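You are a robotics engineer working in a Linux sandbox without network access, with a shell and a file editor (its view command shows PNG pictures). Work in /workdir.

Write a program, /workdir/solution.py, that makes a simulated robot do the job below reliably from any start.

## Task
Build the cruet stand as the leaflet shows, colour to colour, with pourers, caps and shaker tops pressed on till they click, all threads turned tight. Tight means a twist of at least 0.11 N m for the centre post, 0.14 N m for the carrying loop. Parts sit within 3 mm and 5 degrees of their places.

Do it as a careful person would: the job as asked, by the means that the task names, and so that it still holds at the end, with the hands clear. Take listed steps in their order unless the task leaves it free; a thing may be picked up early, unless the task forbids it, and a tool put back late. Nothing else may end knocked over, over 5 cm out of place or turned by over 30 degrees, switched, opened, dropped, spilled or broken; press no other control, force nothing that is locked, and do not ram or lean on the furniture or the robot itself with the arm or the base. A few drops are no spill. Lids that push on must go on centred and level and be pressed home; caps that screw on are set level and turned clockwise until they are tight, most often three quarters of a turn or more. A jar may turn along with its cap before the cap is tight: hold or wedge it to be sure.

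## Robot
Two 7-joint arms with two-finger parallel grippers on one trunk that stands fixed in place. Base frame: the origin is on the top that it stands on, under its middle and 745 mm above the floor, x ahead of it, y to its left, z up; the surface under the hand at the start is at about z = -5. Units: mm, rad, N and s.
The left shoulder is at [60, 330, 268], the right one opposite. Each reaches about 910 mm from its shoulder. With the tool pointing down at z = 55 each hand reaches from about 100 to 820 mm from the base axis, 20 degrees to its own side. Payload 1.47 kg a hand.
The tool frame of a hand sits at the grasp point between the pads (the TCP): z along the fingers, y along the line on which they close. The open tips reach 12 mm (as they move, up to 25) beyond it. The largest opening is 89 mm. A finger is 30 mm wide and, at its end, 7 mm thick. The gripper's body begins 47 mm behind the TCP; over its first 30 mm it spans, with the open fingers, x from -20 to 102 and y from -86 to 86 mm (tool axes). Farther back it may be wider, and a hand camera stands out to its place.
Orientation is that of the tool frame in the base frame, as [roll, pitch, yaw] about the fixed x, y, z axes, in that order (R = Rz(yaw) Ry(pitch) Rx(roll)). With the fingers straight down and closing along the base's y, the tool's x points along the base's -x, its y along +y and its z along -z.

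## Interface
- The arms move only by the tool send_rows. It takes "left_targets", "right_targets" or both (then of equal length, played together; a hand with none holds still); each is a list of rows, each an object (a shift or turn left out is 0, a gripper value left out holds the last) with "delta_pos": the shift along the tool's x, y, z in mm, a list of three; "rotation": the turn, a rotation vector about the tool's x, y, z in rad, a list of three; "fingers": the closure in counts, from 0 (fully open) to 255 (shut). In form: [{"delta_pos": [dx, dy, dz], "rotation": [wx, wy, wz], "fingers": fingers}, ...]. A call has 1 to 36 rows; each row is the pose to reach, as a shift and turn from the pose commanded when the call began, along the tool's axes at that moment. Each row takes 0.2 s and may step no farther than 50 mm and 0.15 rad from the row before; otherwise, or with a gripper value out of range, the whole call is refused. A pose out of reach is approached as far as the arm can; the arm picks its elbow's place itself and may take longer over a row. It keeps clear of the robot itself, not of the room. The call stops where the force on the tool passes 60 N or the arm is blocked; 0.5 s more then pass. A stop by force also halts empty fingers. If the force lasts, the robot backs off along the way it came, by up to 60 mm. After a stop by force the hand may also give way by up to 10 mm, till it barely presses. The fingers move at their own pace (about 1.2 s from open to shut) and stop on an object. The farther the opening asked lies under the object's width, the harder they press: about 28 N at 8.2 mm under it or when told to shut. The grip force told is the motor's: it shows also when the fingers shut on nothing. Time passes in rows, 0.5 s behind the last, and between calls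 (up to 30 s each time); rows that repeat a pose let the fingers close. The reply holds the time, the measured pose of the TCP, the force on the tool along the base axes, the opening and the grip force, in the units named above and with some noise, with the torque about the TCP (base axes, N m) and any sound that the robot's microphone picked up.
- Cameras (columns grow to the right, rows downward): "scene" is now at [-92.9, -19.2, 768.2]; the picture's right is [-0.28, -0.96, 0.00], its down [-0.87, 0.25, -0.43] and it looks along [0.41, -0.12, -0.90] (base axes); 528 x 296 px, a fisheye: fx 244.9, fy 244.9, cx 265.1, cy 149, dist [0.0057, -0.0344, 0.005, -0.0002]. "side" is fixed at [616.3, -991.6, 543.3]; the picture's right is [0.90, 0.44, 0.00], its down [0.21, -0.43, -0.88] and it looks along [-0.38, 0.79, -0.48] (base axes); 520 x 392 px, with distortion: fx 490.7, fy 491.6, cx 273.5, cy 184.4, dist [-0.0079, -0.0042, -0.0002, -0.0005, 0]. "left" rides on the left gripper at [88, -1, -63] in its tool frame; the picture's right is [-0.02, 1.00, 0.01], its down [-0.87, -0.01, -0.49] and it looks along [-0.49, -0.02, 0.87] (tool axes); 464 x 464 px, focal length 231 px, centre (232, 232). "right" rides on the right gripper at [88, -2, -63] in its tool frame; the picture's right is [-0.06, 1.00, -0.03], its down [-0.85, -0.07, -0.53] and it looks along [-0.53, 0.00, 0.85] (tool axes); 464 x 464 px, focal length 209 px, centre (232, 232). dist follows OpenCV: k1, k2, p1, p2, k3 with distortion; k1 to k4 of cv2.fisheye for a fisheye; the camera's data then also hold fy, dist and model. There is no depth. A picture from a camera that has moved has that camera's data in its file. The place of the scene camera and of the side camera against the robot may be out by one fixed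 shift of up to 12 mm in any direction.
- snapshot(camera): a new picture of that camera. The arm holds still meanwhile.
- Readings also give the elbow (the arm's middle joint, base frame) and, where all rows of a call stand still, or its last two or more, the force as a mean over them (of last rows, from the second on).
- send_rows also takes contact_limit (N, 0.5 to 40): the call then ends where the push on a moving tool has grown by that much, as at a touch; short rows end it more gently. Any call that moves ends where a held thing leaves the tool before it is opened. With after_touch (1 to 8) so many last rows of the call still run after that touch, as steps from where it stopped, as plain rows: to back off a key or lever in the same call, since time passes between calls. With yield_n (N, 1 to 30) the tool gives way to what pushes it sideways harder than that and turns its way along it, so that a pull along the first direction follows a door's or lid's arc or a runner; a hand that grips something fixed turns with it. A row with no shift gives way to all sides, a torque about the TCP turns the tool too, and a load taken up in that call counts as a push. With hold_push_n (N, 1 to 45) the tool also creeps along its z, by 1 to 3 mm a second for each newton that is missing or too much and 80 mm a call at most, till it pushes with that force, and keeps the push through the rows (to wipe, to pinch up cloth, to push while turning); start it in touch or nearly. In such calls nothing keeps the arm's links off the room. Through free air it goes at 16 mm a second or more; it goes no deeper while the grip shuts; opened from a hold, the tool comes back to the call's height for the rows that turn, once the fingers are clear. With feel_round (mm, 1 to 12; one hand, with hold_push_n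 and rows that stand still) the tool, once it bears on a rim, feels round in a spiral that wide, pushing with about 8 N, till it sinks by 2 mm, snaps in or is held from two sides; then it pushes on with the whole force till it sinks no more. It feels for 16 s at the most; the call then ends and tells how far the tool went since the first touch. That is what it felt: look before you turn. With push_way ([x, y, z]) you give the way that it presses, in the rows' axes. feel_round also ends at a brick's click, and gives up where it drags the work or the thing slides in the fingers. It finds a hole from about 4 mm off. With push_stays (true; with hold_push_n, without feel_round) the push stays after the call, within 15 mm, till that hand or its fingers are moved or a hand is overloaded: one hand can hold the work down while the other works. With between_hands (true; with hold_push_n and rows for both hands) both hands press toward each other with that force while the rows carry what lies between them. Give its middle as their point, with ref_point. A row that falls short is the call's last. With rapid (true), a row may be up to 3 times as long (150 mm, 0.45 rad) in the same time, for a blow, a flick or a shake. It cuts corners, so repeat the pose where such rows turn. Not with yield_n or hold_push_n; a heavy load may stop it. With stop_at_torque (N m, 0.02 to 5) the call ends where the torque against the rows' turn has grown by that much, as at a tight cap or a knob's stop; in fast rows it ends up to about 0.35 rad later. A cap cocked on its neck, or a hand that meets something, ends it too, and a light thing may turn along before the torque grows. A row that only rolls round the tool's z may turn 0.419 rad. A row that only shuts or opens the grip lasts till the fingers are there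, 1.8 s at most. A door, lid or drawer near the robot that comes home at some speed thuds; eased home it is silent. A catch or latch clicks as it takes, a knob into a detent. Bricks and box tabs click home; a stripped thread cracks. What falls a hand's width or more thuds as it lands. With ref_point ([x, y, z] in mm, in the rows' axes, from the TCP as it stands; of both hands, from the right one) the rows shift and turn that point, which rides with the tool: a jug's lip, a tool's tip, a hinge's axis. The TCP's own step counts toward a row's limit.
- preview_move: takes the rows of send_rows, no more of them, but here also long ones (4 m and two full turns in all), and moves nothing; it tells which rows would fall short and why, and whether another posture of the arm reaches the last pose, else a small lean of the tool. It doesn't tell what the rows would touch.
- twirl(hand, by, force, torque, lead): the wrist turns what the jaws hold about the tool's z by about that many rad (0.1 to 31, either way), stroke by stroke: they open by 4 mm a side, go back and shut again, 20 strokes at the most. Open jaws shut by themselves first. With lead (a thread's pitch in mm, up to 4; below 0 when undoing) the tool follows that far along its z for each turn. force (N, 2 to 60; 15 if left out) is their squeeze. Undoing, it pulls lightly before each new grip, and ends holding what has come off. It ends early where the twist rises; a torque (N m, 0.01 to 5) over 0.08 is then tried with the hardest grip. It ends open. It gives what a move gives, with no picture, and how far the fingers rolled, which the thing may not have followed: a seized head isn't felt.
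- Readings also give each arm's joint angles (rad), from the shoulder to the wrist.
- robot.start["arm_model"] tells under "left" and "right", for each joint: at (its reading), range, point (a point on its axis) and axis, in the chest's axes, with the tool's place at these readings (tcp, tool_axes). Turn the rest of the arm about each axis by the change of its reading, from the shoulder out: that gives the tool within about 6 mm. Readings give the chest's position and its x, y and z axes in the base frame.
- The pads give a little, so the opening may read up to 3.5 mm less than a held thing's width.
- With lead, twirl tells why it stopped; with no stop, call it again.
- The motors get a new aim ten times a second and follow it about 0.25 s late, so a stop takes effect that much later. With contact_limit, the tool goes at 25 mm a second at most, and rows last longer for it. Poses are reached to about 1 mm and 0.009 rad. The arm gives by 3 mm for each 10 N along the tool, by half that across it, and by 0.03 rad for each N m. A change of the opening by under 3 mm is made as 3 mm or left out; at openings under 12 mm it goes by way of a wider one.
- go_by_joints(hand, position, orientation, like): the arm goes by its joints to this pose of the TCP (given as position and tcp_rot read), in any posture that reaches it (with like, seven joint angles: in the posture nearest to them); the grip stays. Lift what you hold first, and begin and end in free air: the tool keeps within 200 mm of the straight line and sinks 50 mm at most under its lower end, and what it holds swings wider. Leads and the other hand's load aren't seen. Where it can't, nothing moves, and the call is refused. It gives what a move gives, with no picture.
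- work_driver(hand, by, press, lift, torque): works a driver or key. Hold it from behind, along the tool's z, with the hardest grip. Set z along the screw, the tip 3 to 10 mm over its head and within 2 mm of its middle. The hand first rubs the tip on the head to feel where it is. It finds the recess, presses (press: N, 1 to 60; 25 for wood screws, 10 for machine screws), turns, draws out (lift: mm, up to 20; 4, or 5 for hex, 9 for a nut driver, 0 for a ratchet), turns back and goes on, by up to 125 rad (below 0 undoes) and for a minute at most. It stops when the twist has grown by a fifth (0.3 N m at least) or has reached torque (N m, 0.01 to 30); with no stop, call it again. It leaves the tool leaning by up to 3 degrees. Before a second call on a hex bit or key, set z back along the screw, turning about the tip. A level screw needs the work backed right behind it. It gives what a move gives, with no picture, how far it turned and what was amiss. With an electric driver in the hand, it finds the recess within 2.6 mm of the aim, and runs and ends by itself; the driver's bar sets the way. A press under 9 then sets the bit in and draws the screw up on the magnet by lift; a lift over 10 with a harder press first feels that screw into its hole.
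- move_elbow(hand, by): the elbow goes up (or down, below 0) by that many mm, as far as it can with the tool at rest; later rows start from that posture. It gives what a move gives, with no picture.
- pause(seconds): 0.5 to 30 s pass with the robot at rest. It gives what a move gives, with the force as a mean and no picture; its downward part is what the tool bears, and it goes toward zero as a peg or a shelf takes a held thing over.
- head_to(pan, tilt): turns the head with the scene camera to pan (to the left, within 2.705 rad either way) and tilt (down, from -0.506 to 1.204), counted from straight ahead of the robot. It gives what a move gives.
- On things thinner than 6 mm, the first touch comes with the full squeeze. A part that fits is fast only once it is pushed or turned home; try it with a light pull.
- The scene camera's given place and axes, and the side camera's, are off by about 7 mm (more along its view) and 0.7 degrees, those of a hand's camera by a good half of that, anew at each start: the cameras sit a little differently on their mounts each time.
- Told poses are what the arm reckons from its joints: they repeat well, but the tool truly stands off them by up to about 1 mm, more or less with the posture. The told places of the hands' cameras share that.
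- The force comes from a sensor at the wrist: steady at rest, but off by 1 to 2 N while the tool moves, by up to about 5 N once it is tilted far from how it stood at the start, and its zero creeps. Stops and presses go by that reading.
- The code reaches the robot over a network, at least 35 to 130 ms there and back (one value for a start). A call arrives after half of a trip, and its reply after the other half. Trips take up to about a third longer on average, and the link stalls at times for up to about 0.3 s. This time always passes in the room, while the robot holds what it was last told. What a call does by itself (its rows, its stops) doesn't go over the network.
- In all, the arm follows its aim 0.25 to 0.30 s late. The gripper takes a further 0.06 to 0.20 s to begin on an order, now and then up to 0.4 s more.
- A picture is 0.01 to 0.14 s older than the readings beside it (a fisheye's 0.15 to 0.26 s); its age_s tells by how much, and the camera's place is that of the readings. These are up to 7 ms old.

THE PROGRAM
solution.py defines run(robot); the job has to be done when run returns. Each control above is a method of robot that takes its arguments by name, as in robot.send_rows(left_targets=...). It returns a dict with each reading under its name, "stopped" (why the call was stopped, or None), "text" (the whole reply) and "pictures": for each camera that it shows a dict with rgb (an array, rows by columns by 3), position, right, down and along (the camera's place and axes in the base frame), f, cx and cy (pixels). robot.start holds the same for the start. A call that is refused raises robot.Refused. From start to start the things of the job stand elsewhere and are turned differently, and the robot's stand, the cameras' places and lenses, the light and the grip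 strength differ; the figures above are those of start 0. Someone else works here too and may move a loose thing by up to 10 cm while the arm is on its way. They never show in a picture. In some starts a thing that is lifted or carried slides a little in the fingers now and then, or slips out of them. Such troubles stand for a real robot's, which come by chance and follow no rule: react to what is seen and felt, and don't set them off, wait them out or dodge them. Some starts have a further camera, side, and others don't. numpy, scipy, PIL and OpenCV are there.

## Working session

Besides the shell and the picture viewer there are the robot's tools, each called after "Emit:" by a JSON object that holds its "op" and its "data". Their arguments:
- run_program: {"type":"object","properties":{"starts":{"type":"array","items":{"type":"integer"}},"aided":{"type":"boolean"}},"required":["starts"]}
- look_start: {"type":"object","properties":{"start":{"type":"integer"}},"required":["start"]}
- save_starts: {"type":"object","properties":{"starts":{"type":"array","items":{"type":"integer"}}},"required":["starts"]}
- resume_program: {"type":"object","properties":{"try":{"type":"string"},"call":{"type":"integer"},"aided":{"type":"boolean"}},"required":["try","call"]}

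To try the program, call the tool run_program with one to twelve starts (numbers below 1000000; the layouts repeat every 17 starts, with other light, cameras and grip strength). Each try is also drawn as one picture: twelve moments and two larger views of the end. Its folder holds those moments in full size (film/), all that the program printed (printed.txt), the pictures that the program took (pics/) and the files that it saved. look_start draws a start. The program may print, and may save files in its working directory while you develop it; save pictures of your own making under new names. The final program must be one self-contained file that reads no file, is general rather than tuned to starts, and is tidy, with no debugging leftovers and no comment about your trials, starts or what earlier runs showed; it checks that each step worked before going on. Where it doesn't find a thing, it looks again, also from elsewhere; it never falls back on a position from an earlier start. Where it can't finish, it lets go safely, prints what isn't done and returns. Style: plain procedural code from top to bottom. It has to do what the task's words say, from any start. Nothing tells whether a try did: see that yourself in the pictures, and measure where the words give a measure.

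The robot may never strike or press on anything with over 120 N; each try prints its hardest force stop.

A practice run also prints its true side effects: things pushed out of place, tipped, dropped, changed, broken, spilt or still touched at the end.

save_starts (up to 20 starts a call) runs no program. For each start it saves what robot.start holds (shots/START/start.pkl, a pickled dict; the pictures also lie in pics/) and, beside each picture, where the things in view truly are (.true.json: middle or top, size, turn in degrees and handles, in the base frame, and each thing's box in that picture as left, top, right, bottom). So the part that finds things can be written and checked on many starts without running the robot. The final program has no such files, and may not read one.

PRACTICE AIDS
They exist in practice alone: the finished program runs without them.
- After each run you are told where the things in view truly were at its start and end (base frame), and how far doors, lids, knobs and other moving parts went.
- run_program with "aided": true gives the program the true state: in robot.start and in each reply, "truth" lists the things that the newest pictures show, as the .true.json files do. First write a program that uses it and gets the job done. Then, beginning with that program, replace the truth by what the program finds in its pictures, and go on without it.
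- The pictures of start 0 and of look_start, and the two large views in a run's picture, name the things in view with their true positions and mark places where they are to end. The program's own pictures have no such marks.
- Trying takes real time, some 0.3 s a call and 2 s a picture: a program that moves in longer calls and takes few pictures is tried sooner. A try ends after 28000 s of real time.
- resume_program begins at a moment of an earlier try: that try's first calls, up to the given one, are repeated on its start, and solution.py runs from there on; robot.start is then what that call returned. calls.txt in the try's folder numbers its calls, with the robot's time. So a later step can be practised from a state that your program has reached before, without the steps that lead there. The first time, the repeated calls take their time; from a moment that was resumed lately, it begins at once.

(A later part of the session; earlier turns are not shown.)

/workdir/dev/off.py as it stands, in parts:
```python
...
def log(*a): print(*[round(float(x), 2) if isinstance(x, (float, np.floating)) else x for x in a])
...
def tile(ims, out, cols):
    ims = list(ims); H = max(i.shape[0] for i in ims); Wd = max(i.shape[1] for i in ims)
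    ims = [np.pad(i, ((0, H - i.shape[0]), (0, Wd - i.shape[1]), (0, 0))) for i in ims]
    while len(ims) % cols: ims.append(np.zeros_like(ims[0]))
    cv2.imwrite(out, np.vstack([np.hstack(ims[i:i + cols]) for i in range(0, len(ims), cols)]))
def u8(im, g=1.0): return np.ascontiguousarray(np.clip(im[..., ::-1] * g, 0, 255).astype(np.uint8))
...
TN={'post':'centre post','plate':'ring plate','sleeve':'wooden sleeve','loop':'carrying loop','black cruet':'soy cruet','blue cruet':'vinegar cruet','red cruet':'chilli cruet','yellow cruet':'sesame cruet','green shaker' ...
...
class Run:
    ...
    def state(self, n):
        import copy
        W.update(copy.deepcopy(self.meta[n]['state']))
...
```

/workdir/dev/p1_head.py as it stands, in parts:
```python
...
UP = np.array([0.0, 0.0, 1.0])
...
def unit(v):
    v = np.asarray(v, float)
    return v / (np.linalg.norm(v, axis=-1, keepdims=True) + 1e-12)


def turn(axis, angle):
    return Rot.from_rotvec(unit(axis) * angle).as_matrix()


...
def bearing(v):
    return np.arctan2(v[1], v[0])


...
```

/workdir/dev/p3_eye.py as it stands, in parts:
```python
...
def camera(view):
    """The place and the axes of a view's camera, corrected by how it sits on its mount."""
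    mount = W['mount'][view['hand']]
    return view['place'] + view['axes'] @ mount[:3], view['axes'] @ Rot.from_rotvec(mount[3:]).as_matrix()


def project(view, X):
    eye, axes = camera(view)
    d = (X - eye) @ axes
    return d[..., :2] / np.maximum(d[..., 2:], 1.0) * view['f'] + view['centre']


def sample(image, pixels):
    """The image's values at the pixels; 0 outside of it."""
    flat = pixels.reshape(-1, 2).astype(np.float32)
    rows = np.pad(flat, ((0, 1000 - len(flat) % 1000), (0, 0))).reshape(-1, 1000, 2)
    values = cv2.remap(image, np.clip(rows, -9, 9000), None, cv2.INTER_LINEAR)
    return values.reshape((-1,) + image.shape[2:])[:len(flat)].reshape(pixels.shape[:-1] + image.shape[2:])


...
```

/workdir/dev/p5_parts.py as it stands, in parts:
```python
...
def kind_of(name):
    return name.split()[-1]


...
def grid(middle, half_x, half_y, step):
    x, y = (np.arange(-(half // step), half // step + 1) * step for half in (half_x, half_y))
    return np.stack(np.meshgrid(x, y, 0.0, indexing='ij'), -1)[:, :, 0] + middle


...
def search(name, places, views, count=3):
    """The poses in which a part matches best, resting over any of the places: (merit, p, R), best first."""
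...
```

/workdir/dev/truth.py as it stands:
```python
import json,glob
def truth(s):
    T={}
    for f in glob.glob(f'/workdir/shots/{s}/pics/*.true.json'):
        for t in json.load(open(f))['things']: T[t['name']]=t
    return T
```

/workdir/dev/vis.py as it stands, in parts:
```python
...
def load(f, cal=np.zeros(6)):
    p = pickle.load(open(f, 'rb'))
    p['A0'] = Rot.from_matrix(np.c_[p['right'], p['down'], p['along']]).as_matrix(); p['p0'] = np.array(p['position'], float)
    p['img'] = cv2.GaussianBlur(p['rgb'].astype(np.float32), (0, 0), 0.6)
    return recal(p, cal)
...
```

```bash
cd /workdir/dev && cat p8_job.py p9_run.py; cat off.py devres.py ov.py lg lq
```

```text
# ---------------------------------------------------------------- the stand

# For each kind: the height of its seat over the wells' rims; and, over that seat, the height to which it is
# carried, the one at which it meets a rim if it is off centre, and the most at which it rests once it is in.
SEATS = dict(post=(-4.6, 30, 12, 5.5), plate=(30.2, 124, 108, 3), sleeve=(41.2, 112, 97, 3), loop=(128.5, 24, 10, 7.5),
             cruet=(-4.6, 115, 38, 2.5), shaker=(-4.6, 115, 38, 2.5), pourer=(87.4, 25, 10, 7.5), cap=(107.4, 32, 19, 14), top=(66.5, 45, 7, 5))


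def carrier_of(name):
    """The bottle on which a small part belongs."""
    return colour_of(name) + (' shaker' if kind_of(name) == 'top' else ' cruet')


def seat_of(name):
    kind, (p, R) = kind_of(name), W['base']
    height = p[2] + SEATS[kind][0]
    if kind in SMALL:
        bottle = W['parts'][carrier_of(name)]
        p = bottle['p'] + KINDS[kind_of(carrier_of(name))]['height'] * bottle['R'][:, 2]
    elif kind in BOTTLES:
        p = p + R @ WELLS[colour_of(name)]
    return np.r_[p[:2], height]


def refit(name, p, R, views, reach, twist=0.0):
    """Finds an upright thing again near a pose, at the same height: (merit, p, R)."""
    kind = kind_of(name)
    axes = [turn(UP, yaw) @ R for yaw in np.arange(-twist, twist + 0.01, 0.04)]
    _, p, R = best_poses(name, grid(p + KINDS[kind]['middle'] * R[:, 2], reach, reach, 1.5).reshape(-1, 3), axes, views, 1)[0]
    p, R, _ = fit(KINDS[kind]['shape'], p, R, views, [3, 3, 0.3, 1e-4, 1e-4, 0.1], 0.1 if name == 'base' else 1.0)
    return merit(name, p, R, views), p, R


def move_stand(before, after):
    """Lets the base and all that it bears follow one of its parts from one pose to another."""
    R = after[1] @ before[1].T
    shift = after[0] - R @ before[0]
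    W['base'] = (R @ W['base'][0] + shift, R @ W['base'][1])
    for name in W['mounted']:
        W['parts'][name] = dict(p=R @ W['parts'][name]['p'] + shift, R=R @ W['parts'][name]['R'])


def find_stand(views):
    """Corrects the stand's pose, and the plate's turn on it."""
    views = without(views, [b for name in W['mounted'] if name != 'plate' for b in part_blocks(name)])
    laden = any(kind_of(name) in BOTTLES for name in W['mounted'])
    if not laden:
        score, p, R = refit('base', *W['base'], views, 9, 0.4)
        log('base', score, p - W['base'][0], np.degrees(bearing(R[:, 0])))  # DEV
        if score > 0.2:
            move_stand(W['base'], (np.r_[p[:2], W['base'][0][2]], R))
    if 'plate' in W['mounted']:
        plate = W['parts']['plate']
        score, p, R = refit('plate', plate['p'], plate['R'], views, 6, 0.12 if laden else 0.52)
        log('plate', score, p - W['base'][0], np.degrees(bearing(R[:, 0])))  # DEV
        if score > 0.2:
            if laden:
                move_stand((plate['p'], plate['R']), (np.r_[p[:2], plate['p'][2]], R))
            W['parts']['plate'] = dict(p=p, R=R)


def inspect(hand, name):
    """Looks at the stand and tells whether a part sits in its place."""
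    kind, part = kind_of(name), W['parts'][name]
    seat = seat_of(name)
    W['parts'][name] = dict(p=seat, R=turn(UP, bearing(part['R'][:, 0])))
    W['mounted'].append(name)
    target = np.r_[seat[:2], W['base'][0][2] + min(SEATS[kind][0] + KINDS[kind]['middle'], 90)]
    W['views'] = views = look_round(hand, target, 170 if kind in SMALL else 200, 2, W['mounted'])
    find_stand(views)
    part = W['parts'][name]
    p, R, _ = fit(KINDS[kind]['shape'], part['p'], part['R'], views, [3, 3, 3, 0.004, 0.004, 0.2])
    off = p - seat_of(name)
    log('INSPECT', name, merit(name, p, R, views), off, np.degrees(np.arccos(R[2, 2])), [v['n'] for v in views])  # DEV
    if merit(name, p, R, views) > 0.15 and np.linalg.norm(off) < 5:
        W['parts'][name] = dict(p=p, R=R)
        return True
    W['mounted'].remove(name)
    return False


# ---------------------------------------------------------------- setting, pressing and turning

POKES = [(0, 0), (1, 0), (-1, 0), (0, 1), (0, -1), (2, 0), (-2, 0), (1, 1), (-1, -1), (1, -1), (-1, 1), (3, 0), (-3, 0)]


def ring_offset(name):
    """How far the plate's ring stands off the well of a bottle."""
    plate, seat = W['parts']['plate'], seat_of(name)
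    return min(((plate['p'] + plate['R'] @ at - seat) * [1, 1, 0] for at in WELLS.values()), key=np.linalg.norm)


def set_in(hand, p, R):
    """Lowers the held part onto its seat; where it meets a rim, it tries again a little to the side."""
    name = W['held'][hand]['name']
    _, _, entry, rest = SEATS[kind_of(name)]
    at, axes = tool_for(hand, p, R)
    across = unit(axes[:, 1] * [1, 1, 0])
    lead_in = ring_offset(name) if kind_of(name) in BOTTLES else np.zeros(3)
    for x, y in POKES:
        aim = at + 2.2 * (x * np.cross(across, UP) + y * across)
        slide(hand, aim + lead_in + (entry + 5) * UP, axes, step=12)
        if np.linalg.norm(lead_in) > 1 and feel_to(hand, aim + lead_in + 22 * UP, axes, 4, 3.0) < 2:
            feel_to(hand, aim + 12 * UP, axes, 4, 3.0)
        height = feel_to(hand, aim - 5 * UP, axes, 4, 3.0) - 5
        log('poke', x, y, height, lead_in)  # DEV
        if height < rest or not holds(hand):
            return holds(hand)
        slide(hand, np.r_[W['aim'][hand][0][:2], at[2] + entry + 5], axes, step=12)
    return False


def reach_for(hands, name, at, R, cost, width):
    """Brings an empty hand to 35 mm before the best of some tool poses at a part. Gives the hand and that pose."""
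    p = np.stack([at - 35 * R[:, :, 2], at], 1)
    cost = cost + gap_cost(*path_gaps(p, R, width, obstacles([name])))
    cost[path_gaps(p, R, width, part_blocks(name))[1] < 3] = np.inf
    for hand in hands:
        q, total = reach_cost(hand, p, R, cost, 48)
        for k in np.argsort(total)[:min(3, np.isfinite(total).sum())]:
            set_opening(hand, width)
            if park(other_hand(hand)) and travel(hand, q[k]):
                return hand, at[k], R[k]
    return None, None, None


# For each small part: the height at which the finger tips press it, and their opening.
PRESSES = dict(pourer=(20, 12.5), cap=(23, 0), top=(13, 12.5))


def push_home(hand, most):
    """Pushes down, harder and harder, till a click is heard."""
    lowest = W['aim'][hand][0][2] - 8 - 0.35 * most
    while not W['clicked'] and force(hand)[2] < most and W['aim'][hand][0][2] > lowest:
        if slide(hand, W['aim'][hand][0] - 2 * UP, step=2)['stopped']:
            break
    return W['clicked']


def press_on(hand, name):
    """Presses the held part home. Where the grip can't give enough force, the finger tips press from above."""
    push_home(hand, 24)
    let_go(hand)
    if W['clicked']:
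        return True
    height, width = PRESSES[kind_of(name)]
    tilts = np.repeat([0, -0.12, -0.25], 24)
    R = np.array([tool_axes(k * np.pi / 12, tilt) for k, tilt in enumerate(tilts)])
    at = seat_of(name) + height * UP - tip_reach(width) * R[:, :, 2]
    hand, at, R = reach_for((hand, other_hand(hand)), name, at, R, -12 * tilts, width)
    if not hand:
        return False
    feel_to(hand, at - 5 * UP, R, 4, 3.0)
    log('press touch', tool_pose(hand)[0] - at)  # DEV
    push_home(hand, 46)
    slide(hand, at + 40 * UP, R, step=15)
    return W['clicked']


# For each thread: the twist to which it is turned (N m), well over the one that counts as tight.
TWISTS = dict(post=0.19, loop=0.22)


def twist(hand, angle, step, push, **options):
    """Turns the tool clockwise about the upright, pushing down so that the base doesn't turn along. True if the torque stopped it."""
    down, count = -W['aim'][hand][1][2], int(np.ceil(angle / step))
    rows = [dict(rotation=(down * angle * (k + 1) / count).tolist()) for k in range(count)]
    reply = W['robot'].send_rows(**{hand + '_targets': rows}, hold_push_n=push, push_way=down.tolist(), **options)
    return 'torque' in (take_reply(hand, reply, None)['stopped'] or '')


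def run_down(hand, name, width):
    """Spins a thread down from above in half turns, till it binds."""
    q, yaw = joints(hand), bearing(tool_pose(hand)[1][:, 0])
    for _ in range(dict(post=11, loop=18)[name]):
        back = q[6] + yaw - bearing(tool_pose(hand)[1][:, 0])
        set_opening(hand, width)
        if not swing_to(hand, np.r_[q[:6], (back + 2.95) % np.pi - 2.95]):
            break
        set_opening(hand, 0)
        if opening(hand) < 2:
            break
        if twist(hand, np.pi, 0.16, 6, stop_at_torque=0.06):
            return True
    return False


def tighten(hand, name, ahead):
    """Grips a part whose axis lies ahead of the TCP, and turns it on in small steps till it is tight."""
    def felt():
        return W['reply'][hand + '_wrist_torque'][2] - ahead / 1000 * np.cross(tool_pose(hand)[1][:, 2], force(hand))[2]

    twists = [felt()]
    set_opening(hand, 0)
    for k in range(14 if opening(hand) > 2 else 0):
        twist(hand, 0.05, 0.025, 12 + k, ref_point=[0, 0, ahead])
        twists.append(felt())
        log('twist', twists[-1] - twists[0])  # DEV
        if np.mean(twists[-2:]) - twists[0] > TWISTS[name]:
            return True
    return False


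def screw_on(hand, name):
    """Screws the held post or loop down and tight. The post is too thin above to take the last twist, so that is given low down."""
    width, height = dict(post=(30, 108), loop=(52, 49))[name]
    part = W['parts'][name] = dict(p=np.r_[seat_of(name)[:2], held_pose(hand)[0][2]], R=held_pose(hand)[1])
    if tool_pose(hand)[1][2, 2] < -0.999:
        del W['held'][hand]
    else:
        let_go(hand)
        R = np.array([tool_axes(bearing(part['R'][:, 1]) + yaw) for yaw in (0, np.pi)])
        hand, at, R = reach_for((hand, other_hand(hand)), name, np.tile(part['p'] + height * UP, (2, 1)), R, np.zeros(2), width)
        if not hand:
            return False
        feel_to(hand, at, R, 5)
    tight = run_down(hand, name, width)
    set_opening(hand, width)
    tight = tight and (name == 'post' or tighten(hand, name, 0))
    draw_off(hand, width, 70)
    if tight and name == 'post':
        R = np.array([tool_axes(k * np.pi / 12, tilt) for tilt in (-0.62, -0.7) for k in range(24)])
        hand, at, R = reach_for((hand, other_hand(hand)), name, seat_of(name) + 22 * UP - 16 * R[:, :, 2], R, np.zeros(48), 32)
        if not hand:
            return False
        tight = feel_to(hand, at, R, 5) < 4 and tighten(hand, name, 16)
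        draw_off(hand, 32, 40)
    return tight
# ---------------------------------------------------------------- the job

def seat_goals(name):
    return upright_goals(seat_of(name), np.pi / 3 if name == 'plate' else np.pi / 12, W['base'][1])


def pick(name):
    """Measures a part and takes it; gives the hand. One that lies awkwardly is first moved to a free spot."""
    if name not in W['parts'] and not find_again(name):
        return None
    goals, rise, hand = seat_goals(name), SEATS[kind_of(name)][1], nearer_hand(middle_of(name))
    hand = plan_grip(name, (hand, other_hand(hand)), goals, rise)['hand']
    if not (measure(hand, name) or find_again(name)):
        return None
    plan = plan_grip(name, (hand, other_hand(hand)), goals, rise)
    spare = spare_goals(name, goals, rise) if plan['cost'] > 10 else []
    if spare:
        skews = (0, 0.4, -0.4, np.pi / 2, -np.pi / 2)[:5 if kind_of(name) in SMALL else 3]
        detour = plan_grip(name, (hand, other_hand(hand)), spare, 30, skews)
        if detour['cost'] + 4 < plan['cost']:
            if take(name, detour):
                put_down(detour['hand'], spare)
            return None
    return plan['hand'] if np.isfinite(plan['cost']) and take(name, plan) else None


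def mount(name):
    """Sets a part in its place and fastens it; where a step fails, it begins anew."""
    kind = kind_of(name)
    for _ in range(7):
        log('==', name, _)  # DEV
        hand = pick(name)
        if not hand:
            continue
        goal = bring(hand, seat_goals(name), SEATS[kind][1])
        W['clicked'] = False
        if goal:  # DEV
            check_grip(hand)  # DEV
        if not (goal and set_in(hand, *goal)):
            put_down(hand, spare_goals(name, seat_goals(name), SEATS[kind][1]) if holds(hand) else [])
            continue
        fast = screw_on(hand, name) if kind in TWISTS else press_on(hand, name) if kind in SMALL else let_go(hand) or True
        if inspect(hand, name):
            return fast
    return False


def run(robot):
    begin(robot)
    undone = list(PARTS)
    if survey():
        for name in PARTS:
            if mount(name):
                undone.remove(name)
            elif PARTS.index(name) < 10:
                break
    for hand in HANDS:
        park(hand)
    print('Not done: ' + ', '.join(undone) if undone else 'The cruet stand is built.')
# offline harness: loads the program's parts and replays saved pictures
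import pickle, glob, os, sys, time
os.chdir('/workdir/dev')
for _f in ['p1_head.py', 'p2_arm.py'] + sorted(glob.glob('p[3-9]*.py')):
    exec(compile(open(_f).read(), _f, 'exec'))
from truth import truth
np.set_printoptions(suppress=True, linewidth=220, precision=2)
def log(*a): print(*[round(float(x), 2) if isinstance(x, (float, np.floating)) else x for x in a])
def log_reply(*a): pass
def keep(*a, **k): pass
class Fake:
    def snapshot(self, camera): return {'pictures': {camera: self.pic}}
def boot(s):
    r = Fake(); r.start = pickle.load(open(f'/workdir/shots/{s}/start.pkl', 'rb')); begin(r)
def old_view(f):
    p = pickle.load(open(f, 'rb')); W['robot'].pic = p; rep = dict(W['reply']); W['reply'] = rep
    for h in HANDS:
        if 'q' in p:
            tcp, axes = forward(h, p['q'][h])[:2]
            rep[h + '_joint angles'] = p['q'][h]; rep[h + '_position'] = tcp[0]; rep[h + '_tcp_rot'] = Rot.from_matrix(axes[0]).as_euler('xyz')
    h = p['cam']
    rep[h + '_position'] = p['tcp']; rep[h + '_tcp_rot'] = Rot.from_matrix(p['R']).as_euler('xyz'); rep[h + '_width'] = p.get('width', 88.8)
    return snap(h)
def tile(ims, out, cols):
    ims = list(ims); H = max(i.shape[0] for i in ims); Wd = max(i.shape[1] for i in ims)
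    ims = [np.pad(i, ((0, H - i.shape[0]), (0, Wd - i.shape[1]), (0, 0))) for i in ims]
    while len(ims) % cols: ims.append(np.zeros_like(ims[0]))
    cv2.imwrite(out, np.vstack([np.hstack(ims[i:i + cols]) for i in range(0, len(ims), cols)]))
def u8(im, g=1.0): return np.ascontiguousarray(np.clip(im[..., ::-1] * g, 0, 255).astype(np.uint8))
def overlay(shape, p, R, views, size=240, gain=1.4, margin=1.25):
    ims = []
    for v in views:
        X, T, outer = outline(shape, (camera(v)[0] - p) @ R); px = project(v, X @ R.T + p); c = (px.max(0) + px.min(0)) / 2
        s = size / max(30, np.ptp(px, axis=0).max() * margin)
        M = np.array([[s, 0, size / 2 - c[0] * s], [0, s, size / 2 - c[1] * s]])
        im = cv2.warpAffine(u8(v['rgb'], gain), M, (size, size), flags=cv2.INTER_CUBIC)
        for q, ou in zip(px * s + M[:, 2], outer): cv2.circle(im, tuple(np.round(q * 4).astype(int)), 3, (0, 255, 0) if ou else (255, 0, 255), -1, cv2.LINE_AA, 2)
        ims.append(np.ascontiguousarray(im[::-1, ::-1]))
    return ims
def cal0():
    W['mount']['right']=np.array([-0.84,2.08,1.18,.9,.16,.23])/[1,1,1,200,200,200];W['mount']['left']=np.array([-2.38,2.57,2.52,2.05,-1.01,-1.03])/[1,1,1,200,200,200]
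    W['board']=(np.array([285.7,-157.2,19.9]),turn(UP,np.radians(3.5)))
TN={'post':'centre post','plate':'ring plate','sleeve':'wooden sleeve','loop':'carrying loop','black cruet':'soy cruet','blue cruet':'vinegar cruet','red cruet':'chilli cruet','yellow cruet':'sesame cruet','green shaker':'pepper shaker','orange shaker':'spice shaker'}
def terr(T,name,p,R):
    t=T.get(TN.get(name,name.replace(' cap',' spout cap')))
    return np.nan if t is None else np.linalg.norm((p+KINDS[kind_of(name)]['height']/2*R[:,2]-t['centre'])[:2])
class Run:
    def __init__(self, d):
        self.d = d = d if '/' in d else sorted(glob.glob(f'/workdir/runs/{d}' if '_' in d else f'/workdir/runs/*_start{d}'))[-1]
        self.s = int(d.split('start')[-1].split('_')[0]); self.meta = [None]
        with open(d + '/views.pkl', 'rb') as f:
            while True:
                try: self.meta.append(pickle.load(f))
                except EOFError: break
        pics = sorted(glob.glob(d + '/pics/*_left.png') + glob.glob(d + '/pics/*_right.png'), key=lambda f: int(os.path.basename(f).split('_')[0]))
        self.pics = [None] + pics[-(len(self.meta) - 1):]
        boot(self.s if os.path.exists(f'/workdir/shots/{self.s}/start.pkl') else 0)
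    def state(self, n):
        import copy
        W.update(copy.deepcopy(self.meta[n]['state']))
    def view(self, n):
        m = self.meta[n]; keepr = W['reply']; W['reply'] = m['state']['reply']
        W['robot'].pic = dict(m['picture'], rgb=cv2.imread(self.pics[n])[:, :, ::-1]); v = snap(m['hand']); W['reply'] = keepr; v['n'] = n
        return v
    def views(self, ns): return [self.view(n) for n in ns]
def resume(robot, d, n):
    f = open(f'/workdir/runs/{d}/views.pkl', 'rb')
    for i in range(n): m = _pickle.load(f)
    class R0: start = _pickle.load(open('/workdir/shots/%s/start.pkl' % d.split('start')[1].split('_')[0], 'rb'))
    begin(R0); W.update(m['state']); W['robot'] = robot
    if 'left_position' in robot.start: W['reply'] = robot.start
def inhand(hand, extra=()):
    name = W['held'][hand]['name']; v = snap(hand); p, R = held_pose(hand); tp, tR = tool_pose(hand)
    for vs in [[v]] + ([[v] + list(extra)] if extra else []):
        p1, R1, sh = fit(KINDS[kind_of(name)]['shape'], p, R, vs, [2, 2, 2, .05, .05, .05])
        log('inhand', name, (p1 - p) @ tR, np.degrees(np.cross(R[:, 2], R1[:, 2]) @ tR), sh)
def hz(hand): return held_pose(hand)[0] - W['base'][0]
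def still(hand, n, **o): return take_reply(hand, W['robot'].send_rows(**{hand + '_targets': [dict(delta_pos=[0, 0, 0])] * n}, **o), None)
def release(hand, p, R, back=60):
    name = W['held'].pop(hand)['name']; W['parts'][name] = dict(p=p, R=R)
    set_opening(hand, GRIPS[kind_of(name)][1] + 9)
    tp, tR = W['aim'][hand]; slide(hand, tp - back * tR[:, 2], step=20)
def roll(hand, angle, step, lead=1.0, **o):
    n = int(np.ceil(abs(angle) / step)); rows = [dict(rotation=[0, 0, angle * (i + 1) / n], delta_pos=[0, 0, lead * angle * (i + 1) / n / 6.283]) for i in range(n)]
    q0 = joints(hand)[6]; r = take_reply(hand, W['robot'].send_rows(**{hand + '_targets': rows}, **o), None); log('rolled', joints(hand)[6] - q0, 'J7', joints(hand)[6]); return r
def put(name, z, rise, period=np.pi/12, at=np.zeros(3), limit=4):
    B, BR = W['base']; goals = upright_goals(B + BR @ at + z * UP, period, BR)
    hand = take(name, goals, rise)
    p, R = bring(hand, goals, rise)
    inhand(hand)
    move_held(hand, p - 4 * UP, R, step=3, contact_limit=limit); log('touch', held_pose(hand)[0] - p)
    snap(hand)
    return hand, p, R
def feel(hand, p, n=10, w=4):
    still(hand, 3, hold_push_n=n, feel_round=w, push_way=(-W['aim'][hand][1][2]).tolist()); log('felt', held_pose(hand)[0] - p)
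def check(hand, name, p, R):
    set_opening(hand, 89)
    vs = look_round(hand, middle_of(name), 170, 2, [name], 0.9)
    p1, R1, sh = fit(KINDS[kind_of(name)]['shape'], p, R, vs, [5, 5, 5, .1, .1, .1]); log('check', name, p1 - p, np.degrees(Rot.from_matrix(R1 @ R.T).as_rotvec()), sh, [v['n'] for v in vs])
    b = fit(RIMS, *W['base'], vs, [5, 5, 1, 1e-4, 1e-4, .3], 0.1); log('base', b[0] - W['base'][0], np.degrees(bearing(b[1][:, 0])), b[2])
from off import *
# ov.py run cols scale n n n ... : pictures with the outlines of all known parts (state at that snap)
r=Run(sys.argv[1]); cols=int(sys.argv[2]); sc=float(sys.argv[3]); ims=[]
for a in sys.argv[4:]:
    n=int(a.rstrip('x')); r.state(n); v=r.view(n); im=cv2.resize(u8(255*(v['rgb']/255)**0.7),None,fx=sc,fy=sc,interpolation=cv2.INTER_CUBIC)
    things=[(RIMS,*W['base'])] if 'base' in W else []
    held={g['name']:h for h,g in W['held'].items()}
    for name,part in W['parts'].items(): things.append((KINDS[kind_of(name)]['shape'],)+(held_pose(held[name]) if name in held else (part['p'],part['R'])))
    for shape,p,R in things if not a.endswith('x') else []:
        if (p-camera(v)[0])@camera(v)[1][:,2]<20: continue
        X,T,o=outline(shape,(camera(v)[0]-p)@R)
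        for q in (project(v,X@R.T+p)+0.5)*sc-0.5:
            if abs(q).max()<3000: cv2.circle(im,tuple(np.round(q*4).astype(int)),1,(0,255,0),-1,cv2.LINE_8,2)
    im=np.ascontiguousarray(im[::-1,::-1]); cv2.putText(im,str(n),(4,14),0,0.5,(0,255,255),1); ims.append(im)
tile(ims,'/tmp/m.png',cols)
#!/bin/bash
# lg [dir]: compact log of the newest (or given) run
d=${1:-$(ls -dt /workdir/runs/*/ | head -1)}
sed -e 's/np.float64//g' -e 's/; the commanded pose.*got//' -e 's/; the commanded pose is now the measured one//' -e 's/the force on the tool changed by as much as was asked/touch/' -e 's/ (\(left\|right\) hand)//' -e 's/  */ /g' -e 's/\[ /[/g' -e 's/ \]/]/g' -e 's/^\[\([0-9]*\)[^]]*\]/\1/' $d/log.txt
#!/bin/bash
# lq [dir]: log without plain moves
/workdir/dev/lg $1 | grep -v "found\|snap\|^[0-9]* grip" | grep -v ' \. .*F \[-\?[01][^ ]* -\?[01][^ ]* -\?[01]\.[^ ]*\].*[0-9]$' | cut -c1-170
```

```bash
cd /workdir/dev && cat s2.py truth.py; ls ../runs | tail -30 | tr '\n' ' '; cat e13.py | tail -30; grep -h "measured" ../runs/021_start28/log.txt | cut -c1-200 | head -30
```

```text
from off import *
import re,collections
# measured poses against the truth (aided runs)
E=collections.defaultdict(list)
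for d in sorted(glob.glob('/workdir/runs/%s_*'%sys.argv[1])):
    r=Run(d)
    for l in open(d+'/log.txt'):
        m=re.search(r'measured ([a-z ]+) ([\d.-]+) ([\d.-]+) ([\d.-]+) \[(.*?)\] \[(.*?)\] \[(.*?)\] \[(.*)\]',l)
        if m:
            name=m[1]; p=np.array(m[5].split(),float); a=np.array(m[6].split(),float); ns=eval(m[8]+','); T={t['name']:t for n in ns for t in r.meta[n]['truth']}
            t=T.get(TN.get(name,name.replace(' cap',' spout cap').replace(' top',' shaker top')))
            if t is None: print(r.s,name,'no truth',m[3],end='; '); continue
            e=p+KINDS[kind_of(name)]['height']/2*a-t['centre']
            if np.linalg.norm(e)>2.5 or float(m[3])<0.4: print(r.s,name,m[3],e.round(1),ns,end='; ')
            if np.linalg.norm(e)<8: E[kind_of(name)].append(np.r_[e,np.degrees(np.arccos(a[2]))-t.get('tilt',0),float(m[3])])
print()
for k in E: e=np.array(E[k]); print(k,len(e),e.mean(0),e.std(0),e[:,4].min())
import json,glob
def truth(s):
    T={}
    for f in glob.glob(f'/workdir/shots/{s}/pics/*.true.json'):
        for t in json.load(open(f))['things']: T[t['name']]=t
    return T
008_start7 008_start8 009_start10 010_start0 011_start0 012_start0 013_start0 014_start16 014_start2 014_start37 014_start4 014_start6 014_start9 015_start0 016_start0 017_start0 018_start0 019_start0 020_start0 021_start18 021_start19 021_start21 021_start22 021_start24 021_start25 021_start27 021_start28 021_start29 021_start33 022_start25             check_grip(hand)  # DEV
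        if not (goal and set_in(hand, *goal)):
            put_down(hand, spare_goals(name, seat_goals(name), SEATS[kind][1]) if holds(hand) else [])
            continue
        fast = screw_on(hand, name) if kind in TWISTS else press_on(hand, name) if kind in SMALL else let_go(hand) or True
        if inspect(hand, name):
            return fast
    return False


def run(robot):
    begin(robot)
    undone = list(PARTS)
    if survey():
        for name in PARTS:
            if mount(name):
                undone.remove(name)
            elif PARTS.index(name) < 10:
                break
    for hand in HANDS:
        park(hand)
    print('Not done: ' + ', '.join(undone) if undone else 'The cruet stand is built.')

def run(robot):
    begin(robot); survey()
    for name in sorted(PARTS, key=lambda n: middle_of(n)[1] if n in W['parts'] else 0):
        if name in W['parts']:
            hand = nearer_hand(middle_of(name))
            if measure(hand, name): continue
        log('LOST', name, find_again(name))
[113.3 212] measured orange top 0.66 0.7 0.42 [ 332.38 -397.5     3.85] [ 0. -0.  1.] [ 2.11 -0.33  1.2 ] [25, 26]
[118.6 216] measured black cruet 0.54 0.55 0.48 [ 492.56 -366.46    3.88] [0. 0. 1.] [0.38 0.   1.24] [27, 28]
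[126.2 222] measured blue cap 0.61 0.68 0.51 [ 178.59 -352.     11.96] [ 0.44  0.9  -0.  ] [-1.44  0.14 -0.19] [29, 30, 31]
[129.4 225] measured yellow pourer 0.49 0.55 0.36 [ 286.26 -329.73   14.45] [-0.64 -0.76  0.01] [-0.14  0.54 -0.41] [32, 33]
[133.6 229] measured green shaker 0.55 0.58 0.35 [ 417.6  -308.26    1.4 ] [0. 0. 1.] [-0.27  0.29 -1.25] [34, 35]
[138.0 233] measured blue cruet 0.5 0.5 0.45 [ 537.82 -284.9     3.84] [ 0. -0.  1.] [ 1.07 -1.49  1.19] [36, 37]
[145.4 238] measured loop 0.44 0.45 0.31 [ 449.1  -212.18   18.89] [-0.15  0.95 -0.26] [-1.4   3.29 -0.25] [38, 39]
[151.6 244] measured black pourer 0.5 0.61 0.5 [ 227.95 -189.38   14.89] [-0.45  0.89 -0.02] [-0.44  0.9  -0.34] [40, 41]
[156.4 248] measured yellow cruet 0.53 0.54 0.46 [ 302.65 -160.95    3.76] [-0.  0.  1.] [1.76 0.48 1.11] [42, 43]
[161.6 251] measured sleeve 0.72 0.74 0.5 [ 489.76 -122.21    2.84] [-0. -0.  1.] [1.3  0.65 0.19] [44, 45]
[175.4 261] measured yellow cap 0.66 0.72 0.36 [ 144.06 -107.72    3.81] [-0.86  0.5   0.  ] [-1.12 -1.81 -0.34] [46, 47, 48]
[185.4 269] measured post 0.49 0.51 0.49 [400.4  180.92   2.95] [-0. -0.  1.] [0.64 1.22 0.3 ] [49, 50, 51]
[189.9 272] measured blue pourer 0.34 0.51 0.3 [182.68 178.32   8.14] [ 0.38  0.92 -0.05] [ 2.03 -1.33  0.45] [52, 53]
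[196.3 278] measured plate 0.66 0.73 0.45 [493.79 268.55  11.61] [0. 0. 1.] [-0.49  1.05  0.96] [54, 55]
[203.9 284] measured green top 0.64 0.71 0.33 [350.62 272.74   3.99] [0. 0. 1.] [ 0.08 -0.62  1.34] [56, 57]
[220.2 296] measured red cap 0.71 0.73 0.4 [207.58 360.38   3.92] [-0.88  0.47 -0.  ] [-1.52  1.08 -0.23] [58, 59, 60]
[226.7 301] measured red pourer 0.54 0.58 0.34 [354.58 358.42  15.22] [ 0.76  0.65 -0.01] [-2.24  1.7   0.09] [61, 62]
[231.0 305] measured orange shaker 0.48 0.5 0.35 [464.03 433.55   1.29] [0. 0. 1.] [ 0.16  0.6  -1.35] [63, 64]
[238.9 311] measured black cap 0.84 0.77 0.63 [223.39 453.2   17.7 ] [-0. -0. -1.] [ 0.21 -0.29  0.05] [65, 66, 67]
[244.0 315] measured red cruet 0.54 0.55 0.45 [406.33 473.37   3.67] [-0.  0.  1.] [-2.07  2.42  1.03] [68, 69]
```

```bash
cd /workdir/dev && cat > ds.py <<'EOF'
from off import *
import re
def measured(pattern, kinds=None):
    for d in sorted(glob.glob('/workdir/runs/%s_*'%pattern)):
        r=Run(d)
        for l in open(d+'/log.txt'):
            m=re.search(r'measured ([a-z ]+) ([\d.-]+) ([\d.-]+) ([\d.-]+) \[(.*?)\] \[(.*?)\] \[(.*?)\] \[(.*?)\]',l)
            if m and (kinds is None or kind_of(m[1]) in kinds):
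                name=m[1]; p=np.array(m[5].split(),float); a=unit(np.array(m[6].split(),float)); ns=eval(m[8]+',')
                T={t['name']:t for n in ns for t in (r.meta[n]['truth'] or [])}
                t=T.get(TN.get(name,name.replace(' cap',' spout cap').replace(' top',' shaker top')))
                r.state(ns[-1]); R=turn(UP,bearing(a))@turn([0,1,0],np.arccos(a[2]))
                yield r,name,p,R,r.views(ns),t,float(m[3])
EOF
cat > c1.py <<'EOF'
from ds import *
ims=[]
for r,name,p,R,views,t,mer in measured('021',['cap']):
    print(len(ims)//2,r.s,name,mer,R[:,2],np.degrees(bearing(R[:,2])).round(),t and {k:v for k,v in t.items() if k not in('name','box','size','centre')})
    for z,sign in ((0,1),(22.8,-1)):
        end=p+z*R[:,2]; facing=[-sign*R[:,2]@unit(camera(v)[0]-end) for v in views]; v=views[np.argmax(facing)]
        g=grid([0,0,0],12,12,0.25)@R.T+end
        im=u8(255*(sample(v['rgb'],project(v,g))/255)**0.7); cv2.putText(im,'%d %.1f'%(len(ims)//2,max(facing)),(0,10),0,0.35,(0,255,255),1); ims.append(im)
tile(ims,'/tmp/m.png',12)
EOF
python c1.py
```

```text
0 18 blue cap 0.76 [ 0.37 -0.93  0.  ] -68.0 {'yaw': -83.0, 'tilt': 90, 'foot_top_z': [8.0, 27.0]}
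1 18 yellow cap 0.71 [ 0.2  -0.98  0.  ] -78.0 None
2 18 red cap 0.69 [0.32 0.95 0.  ] 71.0 {'yaw': -19.0, 'tilt': 90, 'foot_top_z': [-3.0, 21.0]}
3 18 black cap 0.69 [-0.93 -0.36  0.  ] -159.0 {'yaw': -159.0, 'tilt': 90, 'foot_top_z': [0.0, 19.0]}
4 19 blue cap 0.65 [-0.95  0.3   0.  ] 162.0 {'yaw': 162.0, 'tilt': 90, 'foot_top_z': [-4.0, 15.0]}
5 19 black cap 0.71 [0.91 0.42 0.  ] 25.0 {'yaw': 30.0, 'tilt': 90, 'foot_top_z': [4.0, 23.0]}
6 19 red cap 0.76 [-0.95  0.31  0.  ] 162.0 {'yaw': 163.0, 'tilt': 90, 'foot_top_z': [-4.0, 15.0]}
7 19 yellow cap 0.64 [-0.14  0.99  0.  ] 98.0 None
8 21 blue cap 0.68 [0.08 1.   0.  ] 85.0 {'yaw': 101.0, 'tilt': 90, 'foot_top_z': [3.0, 22.0]}
9 21 yellow cap 0.61 [-0.66  0.75  0.  ] 131.0 None
10 21 black cap 0.79 [ 0.85 -0.52  0.  ] -31.0 {'yaw': -32.0, 'tilt': 90, 'foot_top_z': [-5.0, 14.0]}
11 21 red cap 0.77 [-0.09 -1.    0.  ] -95.0 {'yaw': -96.0, 'tilt': 90, 'foot_top_z': [-5.0, 14.0]}
12 22 black cap 0.72 [-0.56 -0.83  0.  ] -124.0 {'yaw': -144.0, 'tilt': 90, 'foot_top_z': [-2.0, 17.0]}
13 22 yellow cap 0.67 [0.23 0.97 0.  ] 77.0 None
14 22 red cap 0.73 [-0.21 -0.98  0.  ] -102.0 {'yaw': 77.0, 'tilt': 90, 'foot_top_z': [-10.0, 9.0]}
15 22 blue cap 0.67 [0.55 0.83 0.  ] 56.0 {'yaw': -144.0, 'tilt': 90, 'foot_top_z': [-2.0, 17.0]}
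16 24 blue cap 0.68 [ 0.01 -1.    0.  ] -89.0 {'yaw': -90.0, 'tilt': 90, 'foot_top_z': [-6.0, 13.0]}
17 24 yellow cap 0.7 [-0.71 -0.71  0.  ] -135.0 None
18 24 red cap 0.73 [0. 1. 0.] 90.0 {'yaw': 112.0, 'tilt': 90, 'foot_top_z': [2.0, 21.0]}
19 24 black cap 0.79 [ 0.26 -0.97  0.  ] -75.0 {'yaw': -98.0, 'tilt': 90, 'foot_top_z': [2.0, 21.0]}
20 25 yellow cap 0.06 [-0.02  1.    0.  ] 91.0 None
21 25 yellow cap 0.04 [1.   0.06 0.  ] 3.0 None
22 25 yellow cap 0.67 [0.45 0.89 0.  ] 63.0 None
23 25 blue cap 0.72 [-0.92  0.38  0.  ] 158.0 {'yaw': 161.0, 'tilt': 90, 'foot_top_z': [8.0, 27.0]}
24 25 red cap 0.75 [0.97 0.23 0.  ] 13.0 {'yaw': 13.0, 'tilt': 90, 'foot_top_z': [0.0, 19.0]}
25 25 black cap 0.4 [-0.38 -0.92  0.  ] -112.0 {'yaw': -18.0, 'tilt': 90, 'foot_top_z': [8.0, 27.0]}
26 27 red cap 0.13 [-0.91  0.42  0.  ] 155.0 {'yaw': -41.0, 'tilt': 90, 'foot_top_z': [0.0, 24.0]}
27 27 red cap 0.65 [0.66 0.75 0.  ] 49.0 {'yaw': -41.0, 'tilt': 90, 'foot_top_z': [0.0, 24.0]}
28 27 yellow cap 0.75 [-0.7   0.72  0.  ] 134.0 None
29 27 blue cap 0.71 [-0.34  0.94  0.  ] 110.0 {'yaw': 129.0, 'tilt': 90, 'foot_top_z': [3.0, 22.0]}
30 27 black cap 0.73 [-0.98  0.2   0.  ] 168.0 {'yaw': -179.0, 'tilt': 90, 'foot_top_z': [3.0, 22.0]}
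31 28 blue cap 0.68 [0.44 0.9  0.  ] 64.0 {'yaw': 124.0, 'tilt': 90, 'foot_top_z': [2.0, 21.0]}
32 28 yellow cap 0.72 [-0.86  0.5   0.  ] 150.0 None
33 28 red cap 0.73 [-0.88  0.47  0.  ] 152.0 {'yaw': 58.0, 'tilt': 88, 'foot_top_z': [-9.0, 16.0]}
34 28 black cap 0.77 [-0. -0. -1.] -180.0 {'yaw': 168.0, 'tilt': 180, 'foot_top_z': [-6.0, 17.0]}
35 29 blue cap 0.74 [ 0.97 -0.25  0.  ] -14.0 {'yaw': -11.0, 'tilt': 90, 'foot_top_z': [0.0, 19.0]}
36 29 yellow cap 0.73 [0.89 0.46 0.  ] 27.0 None
37 29 black cap 0.81 [ 0.26 -0.97  0.  ] -75.0 {'yaw': -76.0, 'tilt': 90, 'foot_top_z': [-8.0, 11.0]}
38 29 red cap 0.49 [-0.66  0.75  0.  ] 131.0 {'yaw': -50.0, 'tilt': 90, 'foot_top_z': [0.0, 19.0]}
39 33 blue cap 0.67 [0.98 0.19 0.  ] 11.0 {'yaw': 105.0, 'tilt': 88, 'foot_top_z': [-5.0, 20.0]}
40 33 red cap 0.64 [ 0. -1.  0.] -90.0 {'yaw': -124.0, 'tilt': 90, 'foot_top_z': [6.0, 25.0]}
41 33 yellow cap 0.63 [0.83 0.56 0.  ] 34.0 None
42 33 black cap 0.68 [0.94 0.34 0.  ] 20.0 {'yaw': 114.0, 'tilt': 88, 'foot_top_z': [-5.0, 20.0]}
```

View /tmp/m.png

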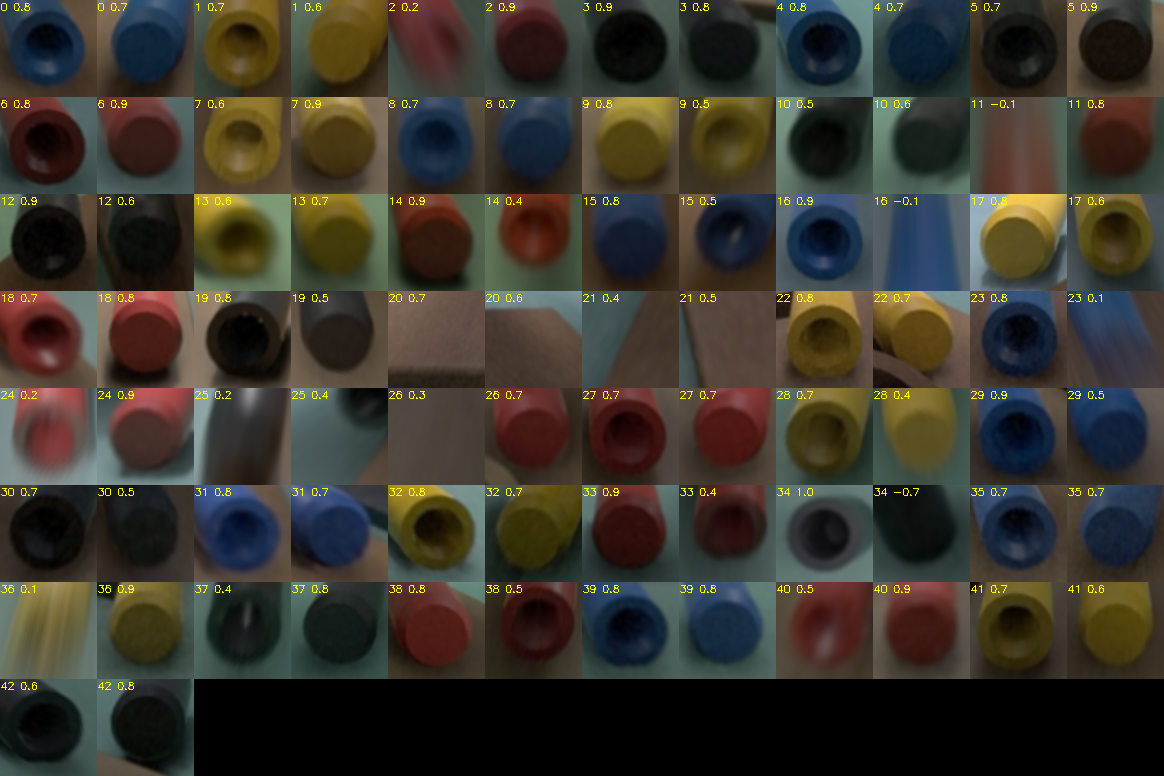

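```bash
cd /workdir/dev && cat > c1.py <<'EOF'
from ds import *
D=[]
for r,name,p,R,views,t,mer in measured('021',['cap']):
    ends=[]
    for z,sign in ((0,1),(22.8,-1)):
        end=p+z*R[:,2]; g=grid([0,0,0],12,12,0.25)@R.T+end
        ends.append([(-sign*R[:,2]@unit(camera(v)[0]-end),np.linalg.norm(camera(v)[0]-end)/v['f'],sample(v['rgb'],project(v,g)),sample(v['clear'],project(v,g)),unit(camera(v)[0]-end)@R) for v in views])
    D.append((r.s,name,mer,ends))
pickle.dump(D,open('/tmp/caps.pkl','wb'))
EOF
python c1.py; cat > c2.py <<'EOF'
from off import *
D=pickle.load(open('/tmp/caps.pkl','rb')); flip={9,14,15,17,33,38}
g=grid([0,0,0],12,12,0.25); rr=np.hypot(g[...,0],g[...,1]); ims=[]; rows=[]
for i,(s,name,mer,ends) in enumerate(D):
    if mer<0.45: continue
    for k,e in enumerate(ends):
        for f,mmpx,im,clear,way in e:
            if f<0.3: continue
            m=rr<6; v=cv2.GaussianBlur(im.max(2) if 'black' not in name else im.mean(2),(0,0),2.5); A=np.c_[g[m][:,:2],np.ones(m.sum())]
            res=v[m]-A@np.linalg.lstsq(A,v[m],rcond=None)[0]
            rad=np.log((v[(rr>5.5)&(rr<7.3)].mean()+3)/(v[rr<3.5].mean()+3))
            rows.append(((k==0)!=(i in flip),name.split()[0],i,round(f,2),round(mmpx,2),round(float(v[m].mean())),round(float(res.std()),2),round(float(res.std()/(v[m].mean()+5)),3),round(float(v[m].std()/(v[m].mean()+5)),3),round(float(rad),2),round(float(clear.mean()),1)))
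            if 'black' in name:
                t=u8(im*255/(3*v[m].mean())); cv2.putText(t,'%d %d %.1f'%(i,k,f),(0,10),0,0.35,(0,255,255),1); ims.append(t)
for o in (False,True):
    print('open' if o else 'closed')
    for c in ('black','blue','red','yellow'):
        print(c,' '.join('%d(%.1f):%.3f/%.2f'%(r[2],r[3],r[7],r[9]) for r in rows if r[0]==o and r[1]==c))
tile(ims,'/tmp/m.png',12)
EOF
python c2.py
```

```text
closed
black 3(0.8):0.029/0.21 5(0.9):0.033/0.08 10(0.5):0.022/0.09 10(0.6):0.048/0.33 12(0.6):0.065/0.19 19(0.5):0.023/0.14 30(0.5):0.058/0.10 37(0.8):0.020/0.04 42(0.8):0.035/0.04
blue 0(0.7):0.019/0.07 4(0.7):0.022/0.00 8(0.7):0.017/0.02 15(0.8):0.051/0.14 29(0.5):0.038/0.11 31(0.7):0.027/0.08 35(0.7):0.028/0.06 39(0.8):0.019/0.06
red 2(0.9):0.029/0.05 2(0.4):0.076/0.21 6(0.9):0.021/0.05 11(0.8):0.043/0.13 14(0.9):0.064/0.19 14(0.5):0.148/0.26 18(0.8):0.022/0.10 18(0.3):0.062/0.11 24(0.8):0.038/0.15 24(0.5):0.093/0.29 27(0.7):0.012/-0.01 33(0.9):0.022/0.06 38(0.8):0.012/0.04 40(0.9):0.029/0.07
yellow 1(0.6):0.014/0.00 7(0.9):0.028/0.04 9(0.8):0.032/0.16 13(0.7):0.037/0.14 17(0.8):0.079/0.26 17(0.4):0.108/0.19 22(0.7):0.019/0.02 28(0.4):0.034/0.10 32(0.7):0.038/0.09 36(0.9):0.029/0.05 36(0.5):0.034/0.17 41(0.6):0.014/0.04
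open
black 3(0.8):0.082/0.19 5(0.8):0.368/0.75 10(0.5):0.110/0.40 12(0.9):0.272/0.43 12(0.3):0.310/-0.07 19(0.8):0.177/0.83 30(0.7):0.200/0.18 34(0.7):0.670/2.39 34(0.6):0.360/0.81 34(1.0):0.244/0.93 37(0.4):0.292/-0.15 42(0.6):0.142/0.53
blue 0(0.8):0.268/0.65 4(0.8):0.281/0.80 8(0.7):0.130/0.36 15(0.5):0.201/-0.37 16(0.9):0.297/0.78 16(0.4):0.203/0.44 23(0.8):0.287/0.78 29(0.9):0.228/0.68 31(0.8):0.160/0.47 35(0.7):0.199/0.41 39(0.8):0.264/0.72
red 6(0.8):0.357/1.00 14(0.4):0.146/-0.34 18(0.7):0.275/0.54 27(0.7):0.139/0.39 33(0.4):0.116/-0.05 38(0.5):0.163/-0.07 40(0.5):0.093/0.02
yellow 1(0.7):0.103/0.19 7(0.6):0.115/0.18 9(0.5):0.101/-0.10 13(0.6):0.234/0.52 17(0.6):0.145/0.04 22(0.8):0.195/0.55 28(0.7):0.118/0.23 28(0.5):0.224/0.54 32(0.8):0.292/0.84 41(0.7):0.195/0.53
```

View /tmp/m.png

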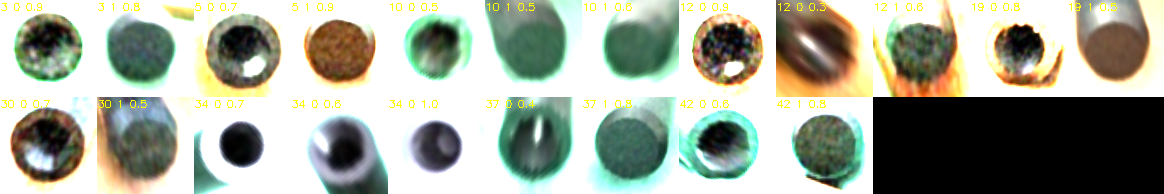

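```bash
cd /workdir/dev && cat > c2.py <<'EOF'
from off import *
D=pickle.load(open('/tmp/caps.pkl','rb')); flip={9,14,15,17,33,38}
g=grid([0,0,0],12,12,0.25); rows=[]
for i,(s,name,mer,ends) in enumerate(D):
    if mer<0.45: continue
    for k,e in enumerate(ends):
        for f,mmpx,im,clear,way in e:
            if f<0.25: continue
            v=cv2.GaussianBlur(im.mean(2),(0,0),2); best=9
            for c in grid([0,0,0],1.5,1.5,1.5).reshape(-1,3):
                m=np.linalg.norm(g-c,axis=2)<5.5; A=np.c_[g[m][:,:2],np.ones(m.sum())]
                res=v[m]-A@np.linalg.lstsq(A,v[m],rcond=None)[0]; best=min(best,res.std()/(v[m].mean()+15))
            rows.append(((k==0)!=(i in flip),name.split()[0],i,round(f,2),best))
for o in (False,True):
    print('open' if o else 'closed')
    for c in ('black','blue','red','yellow'):
        print(c,' '.join('%d(%.1f):%.0f'%(r[2],r[3],r[4]*1000) for r in rows if r[0]==o and r[1]==c))
EOF
python c2.py
```

```text
closed
black 3(0.8):12 5(0.9):19 10(0.5):13 10(0.6):17 12(0.6):27 19(0.5):9 30(0.5):33 37(0.8):12 42(0.8):17
blue 0(0.7):14 4(0.7):18 8(0.7):12 15(0.8):15 29(0.5):16 31(0.7):23 35(0.7):25 39(0.8):15
red 2(0.9):17 2(0.4):20 6(0.9):12 11(0.8):17 11(0.3):31 14(0.9):13 14(0.5):28 18(0.8):11 18(0.3):16 24(0.8):13 24(0.5):38 27(0.7):10 33(0.9):16 38(0.8):9 40(0.9):20
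yellow 1(0.6):13 7(0.9):20 9(0.8):10 13(0.7):11 17(0.8):11 17(0.4):51 22(0.7):14 28(0.4):12 32(0.7):21 36(0.9):21 36(0.5):20 41(0.6):12
open
black 3(0.8):29 5(0.8):121 10(0.5):39 12(0.9):54 12(0.3):160 19(0.8):52 30(0.7):84 34(0.7):257 34(0.6):150 34(1.0):113 37(0.4):144 42(0.6):47
blue 0(0.8):172 4(0.8):151 8(0.7):73 15(0.5):142 16(0.9):181 16(0.4):114 23(0.8):153 23(0.2):59 29(0.9):84 31(0.8):71 35(0.7):157 39(0.8):100
red 6(0.8):135 14(0.4):96 18(0.7):241 27(0.7):64 33(0.4):49 38(0.5):61 40(0.5):135
yellow 1(0.7):92 7(0.6):97 9(0.5):86 13(0.6):100 17(0.6):100 22(0.8):66 28(0.7):71 28(0.5):79 32(0.8):144 41(0.7):87
```

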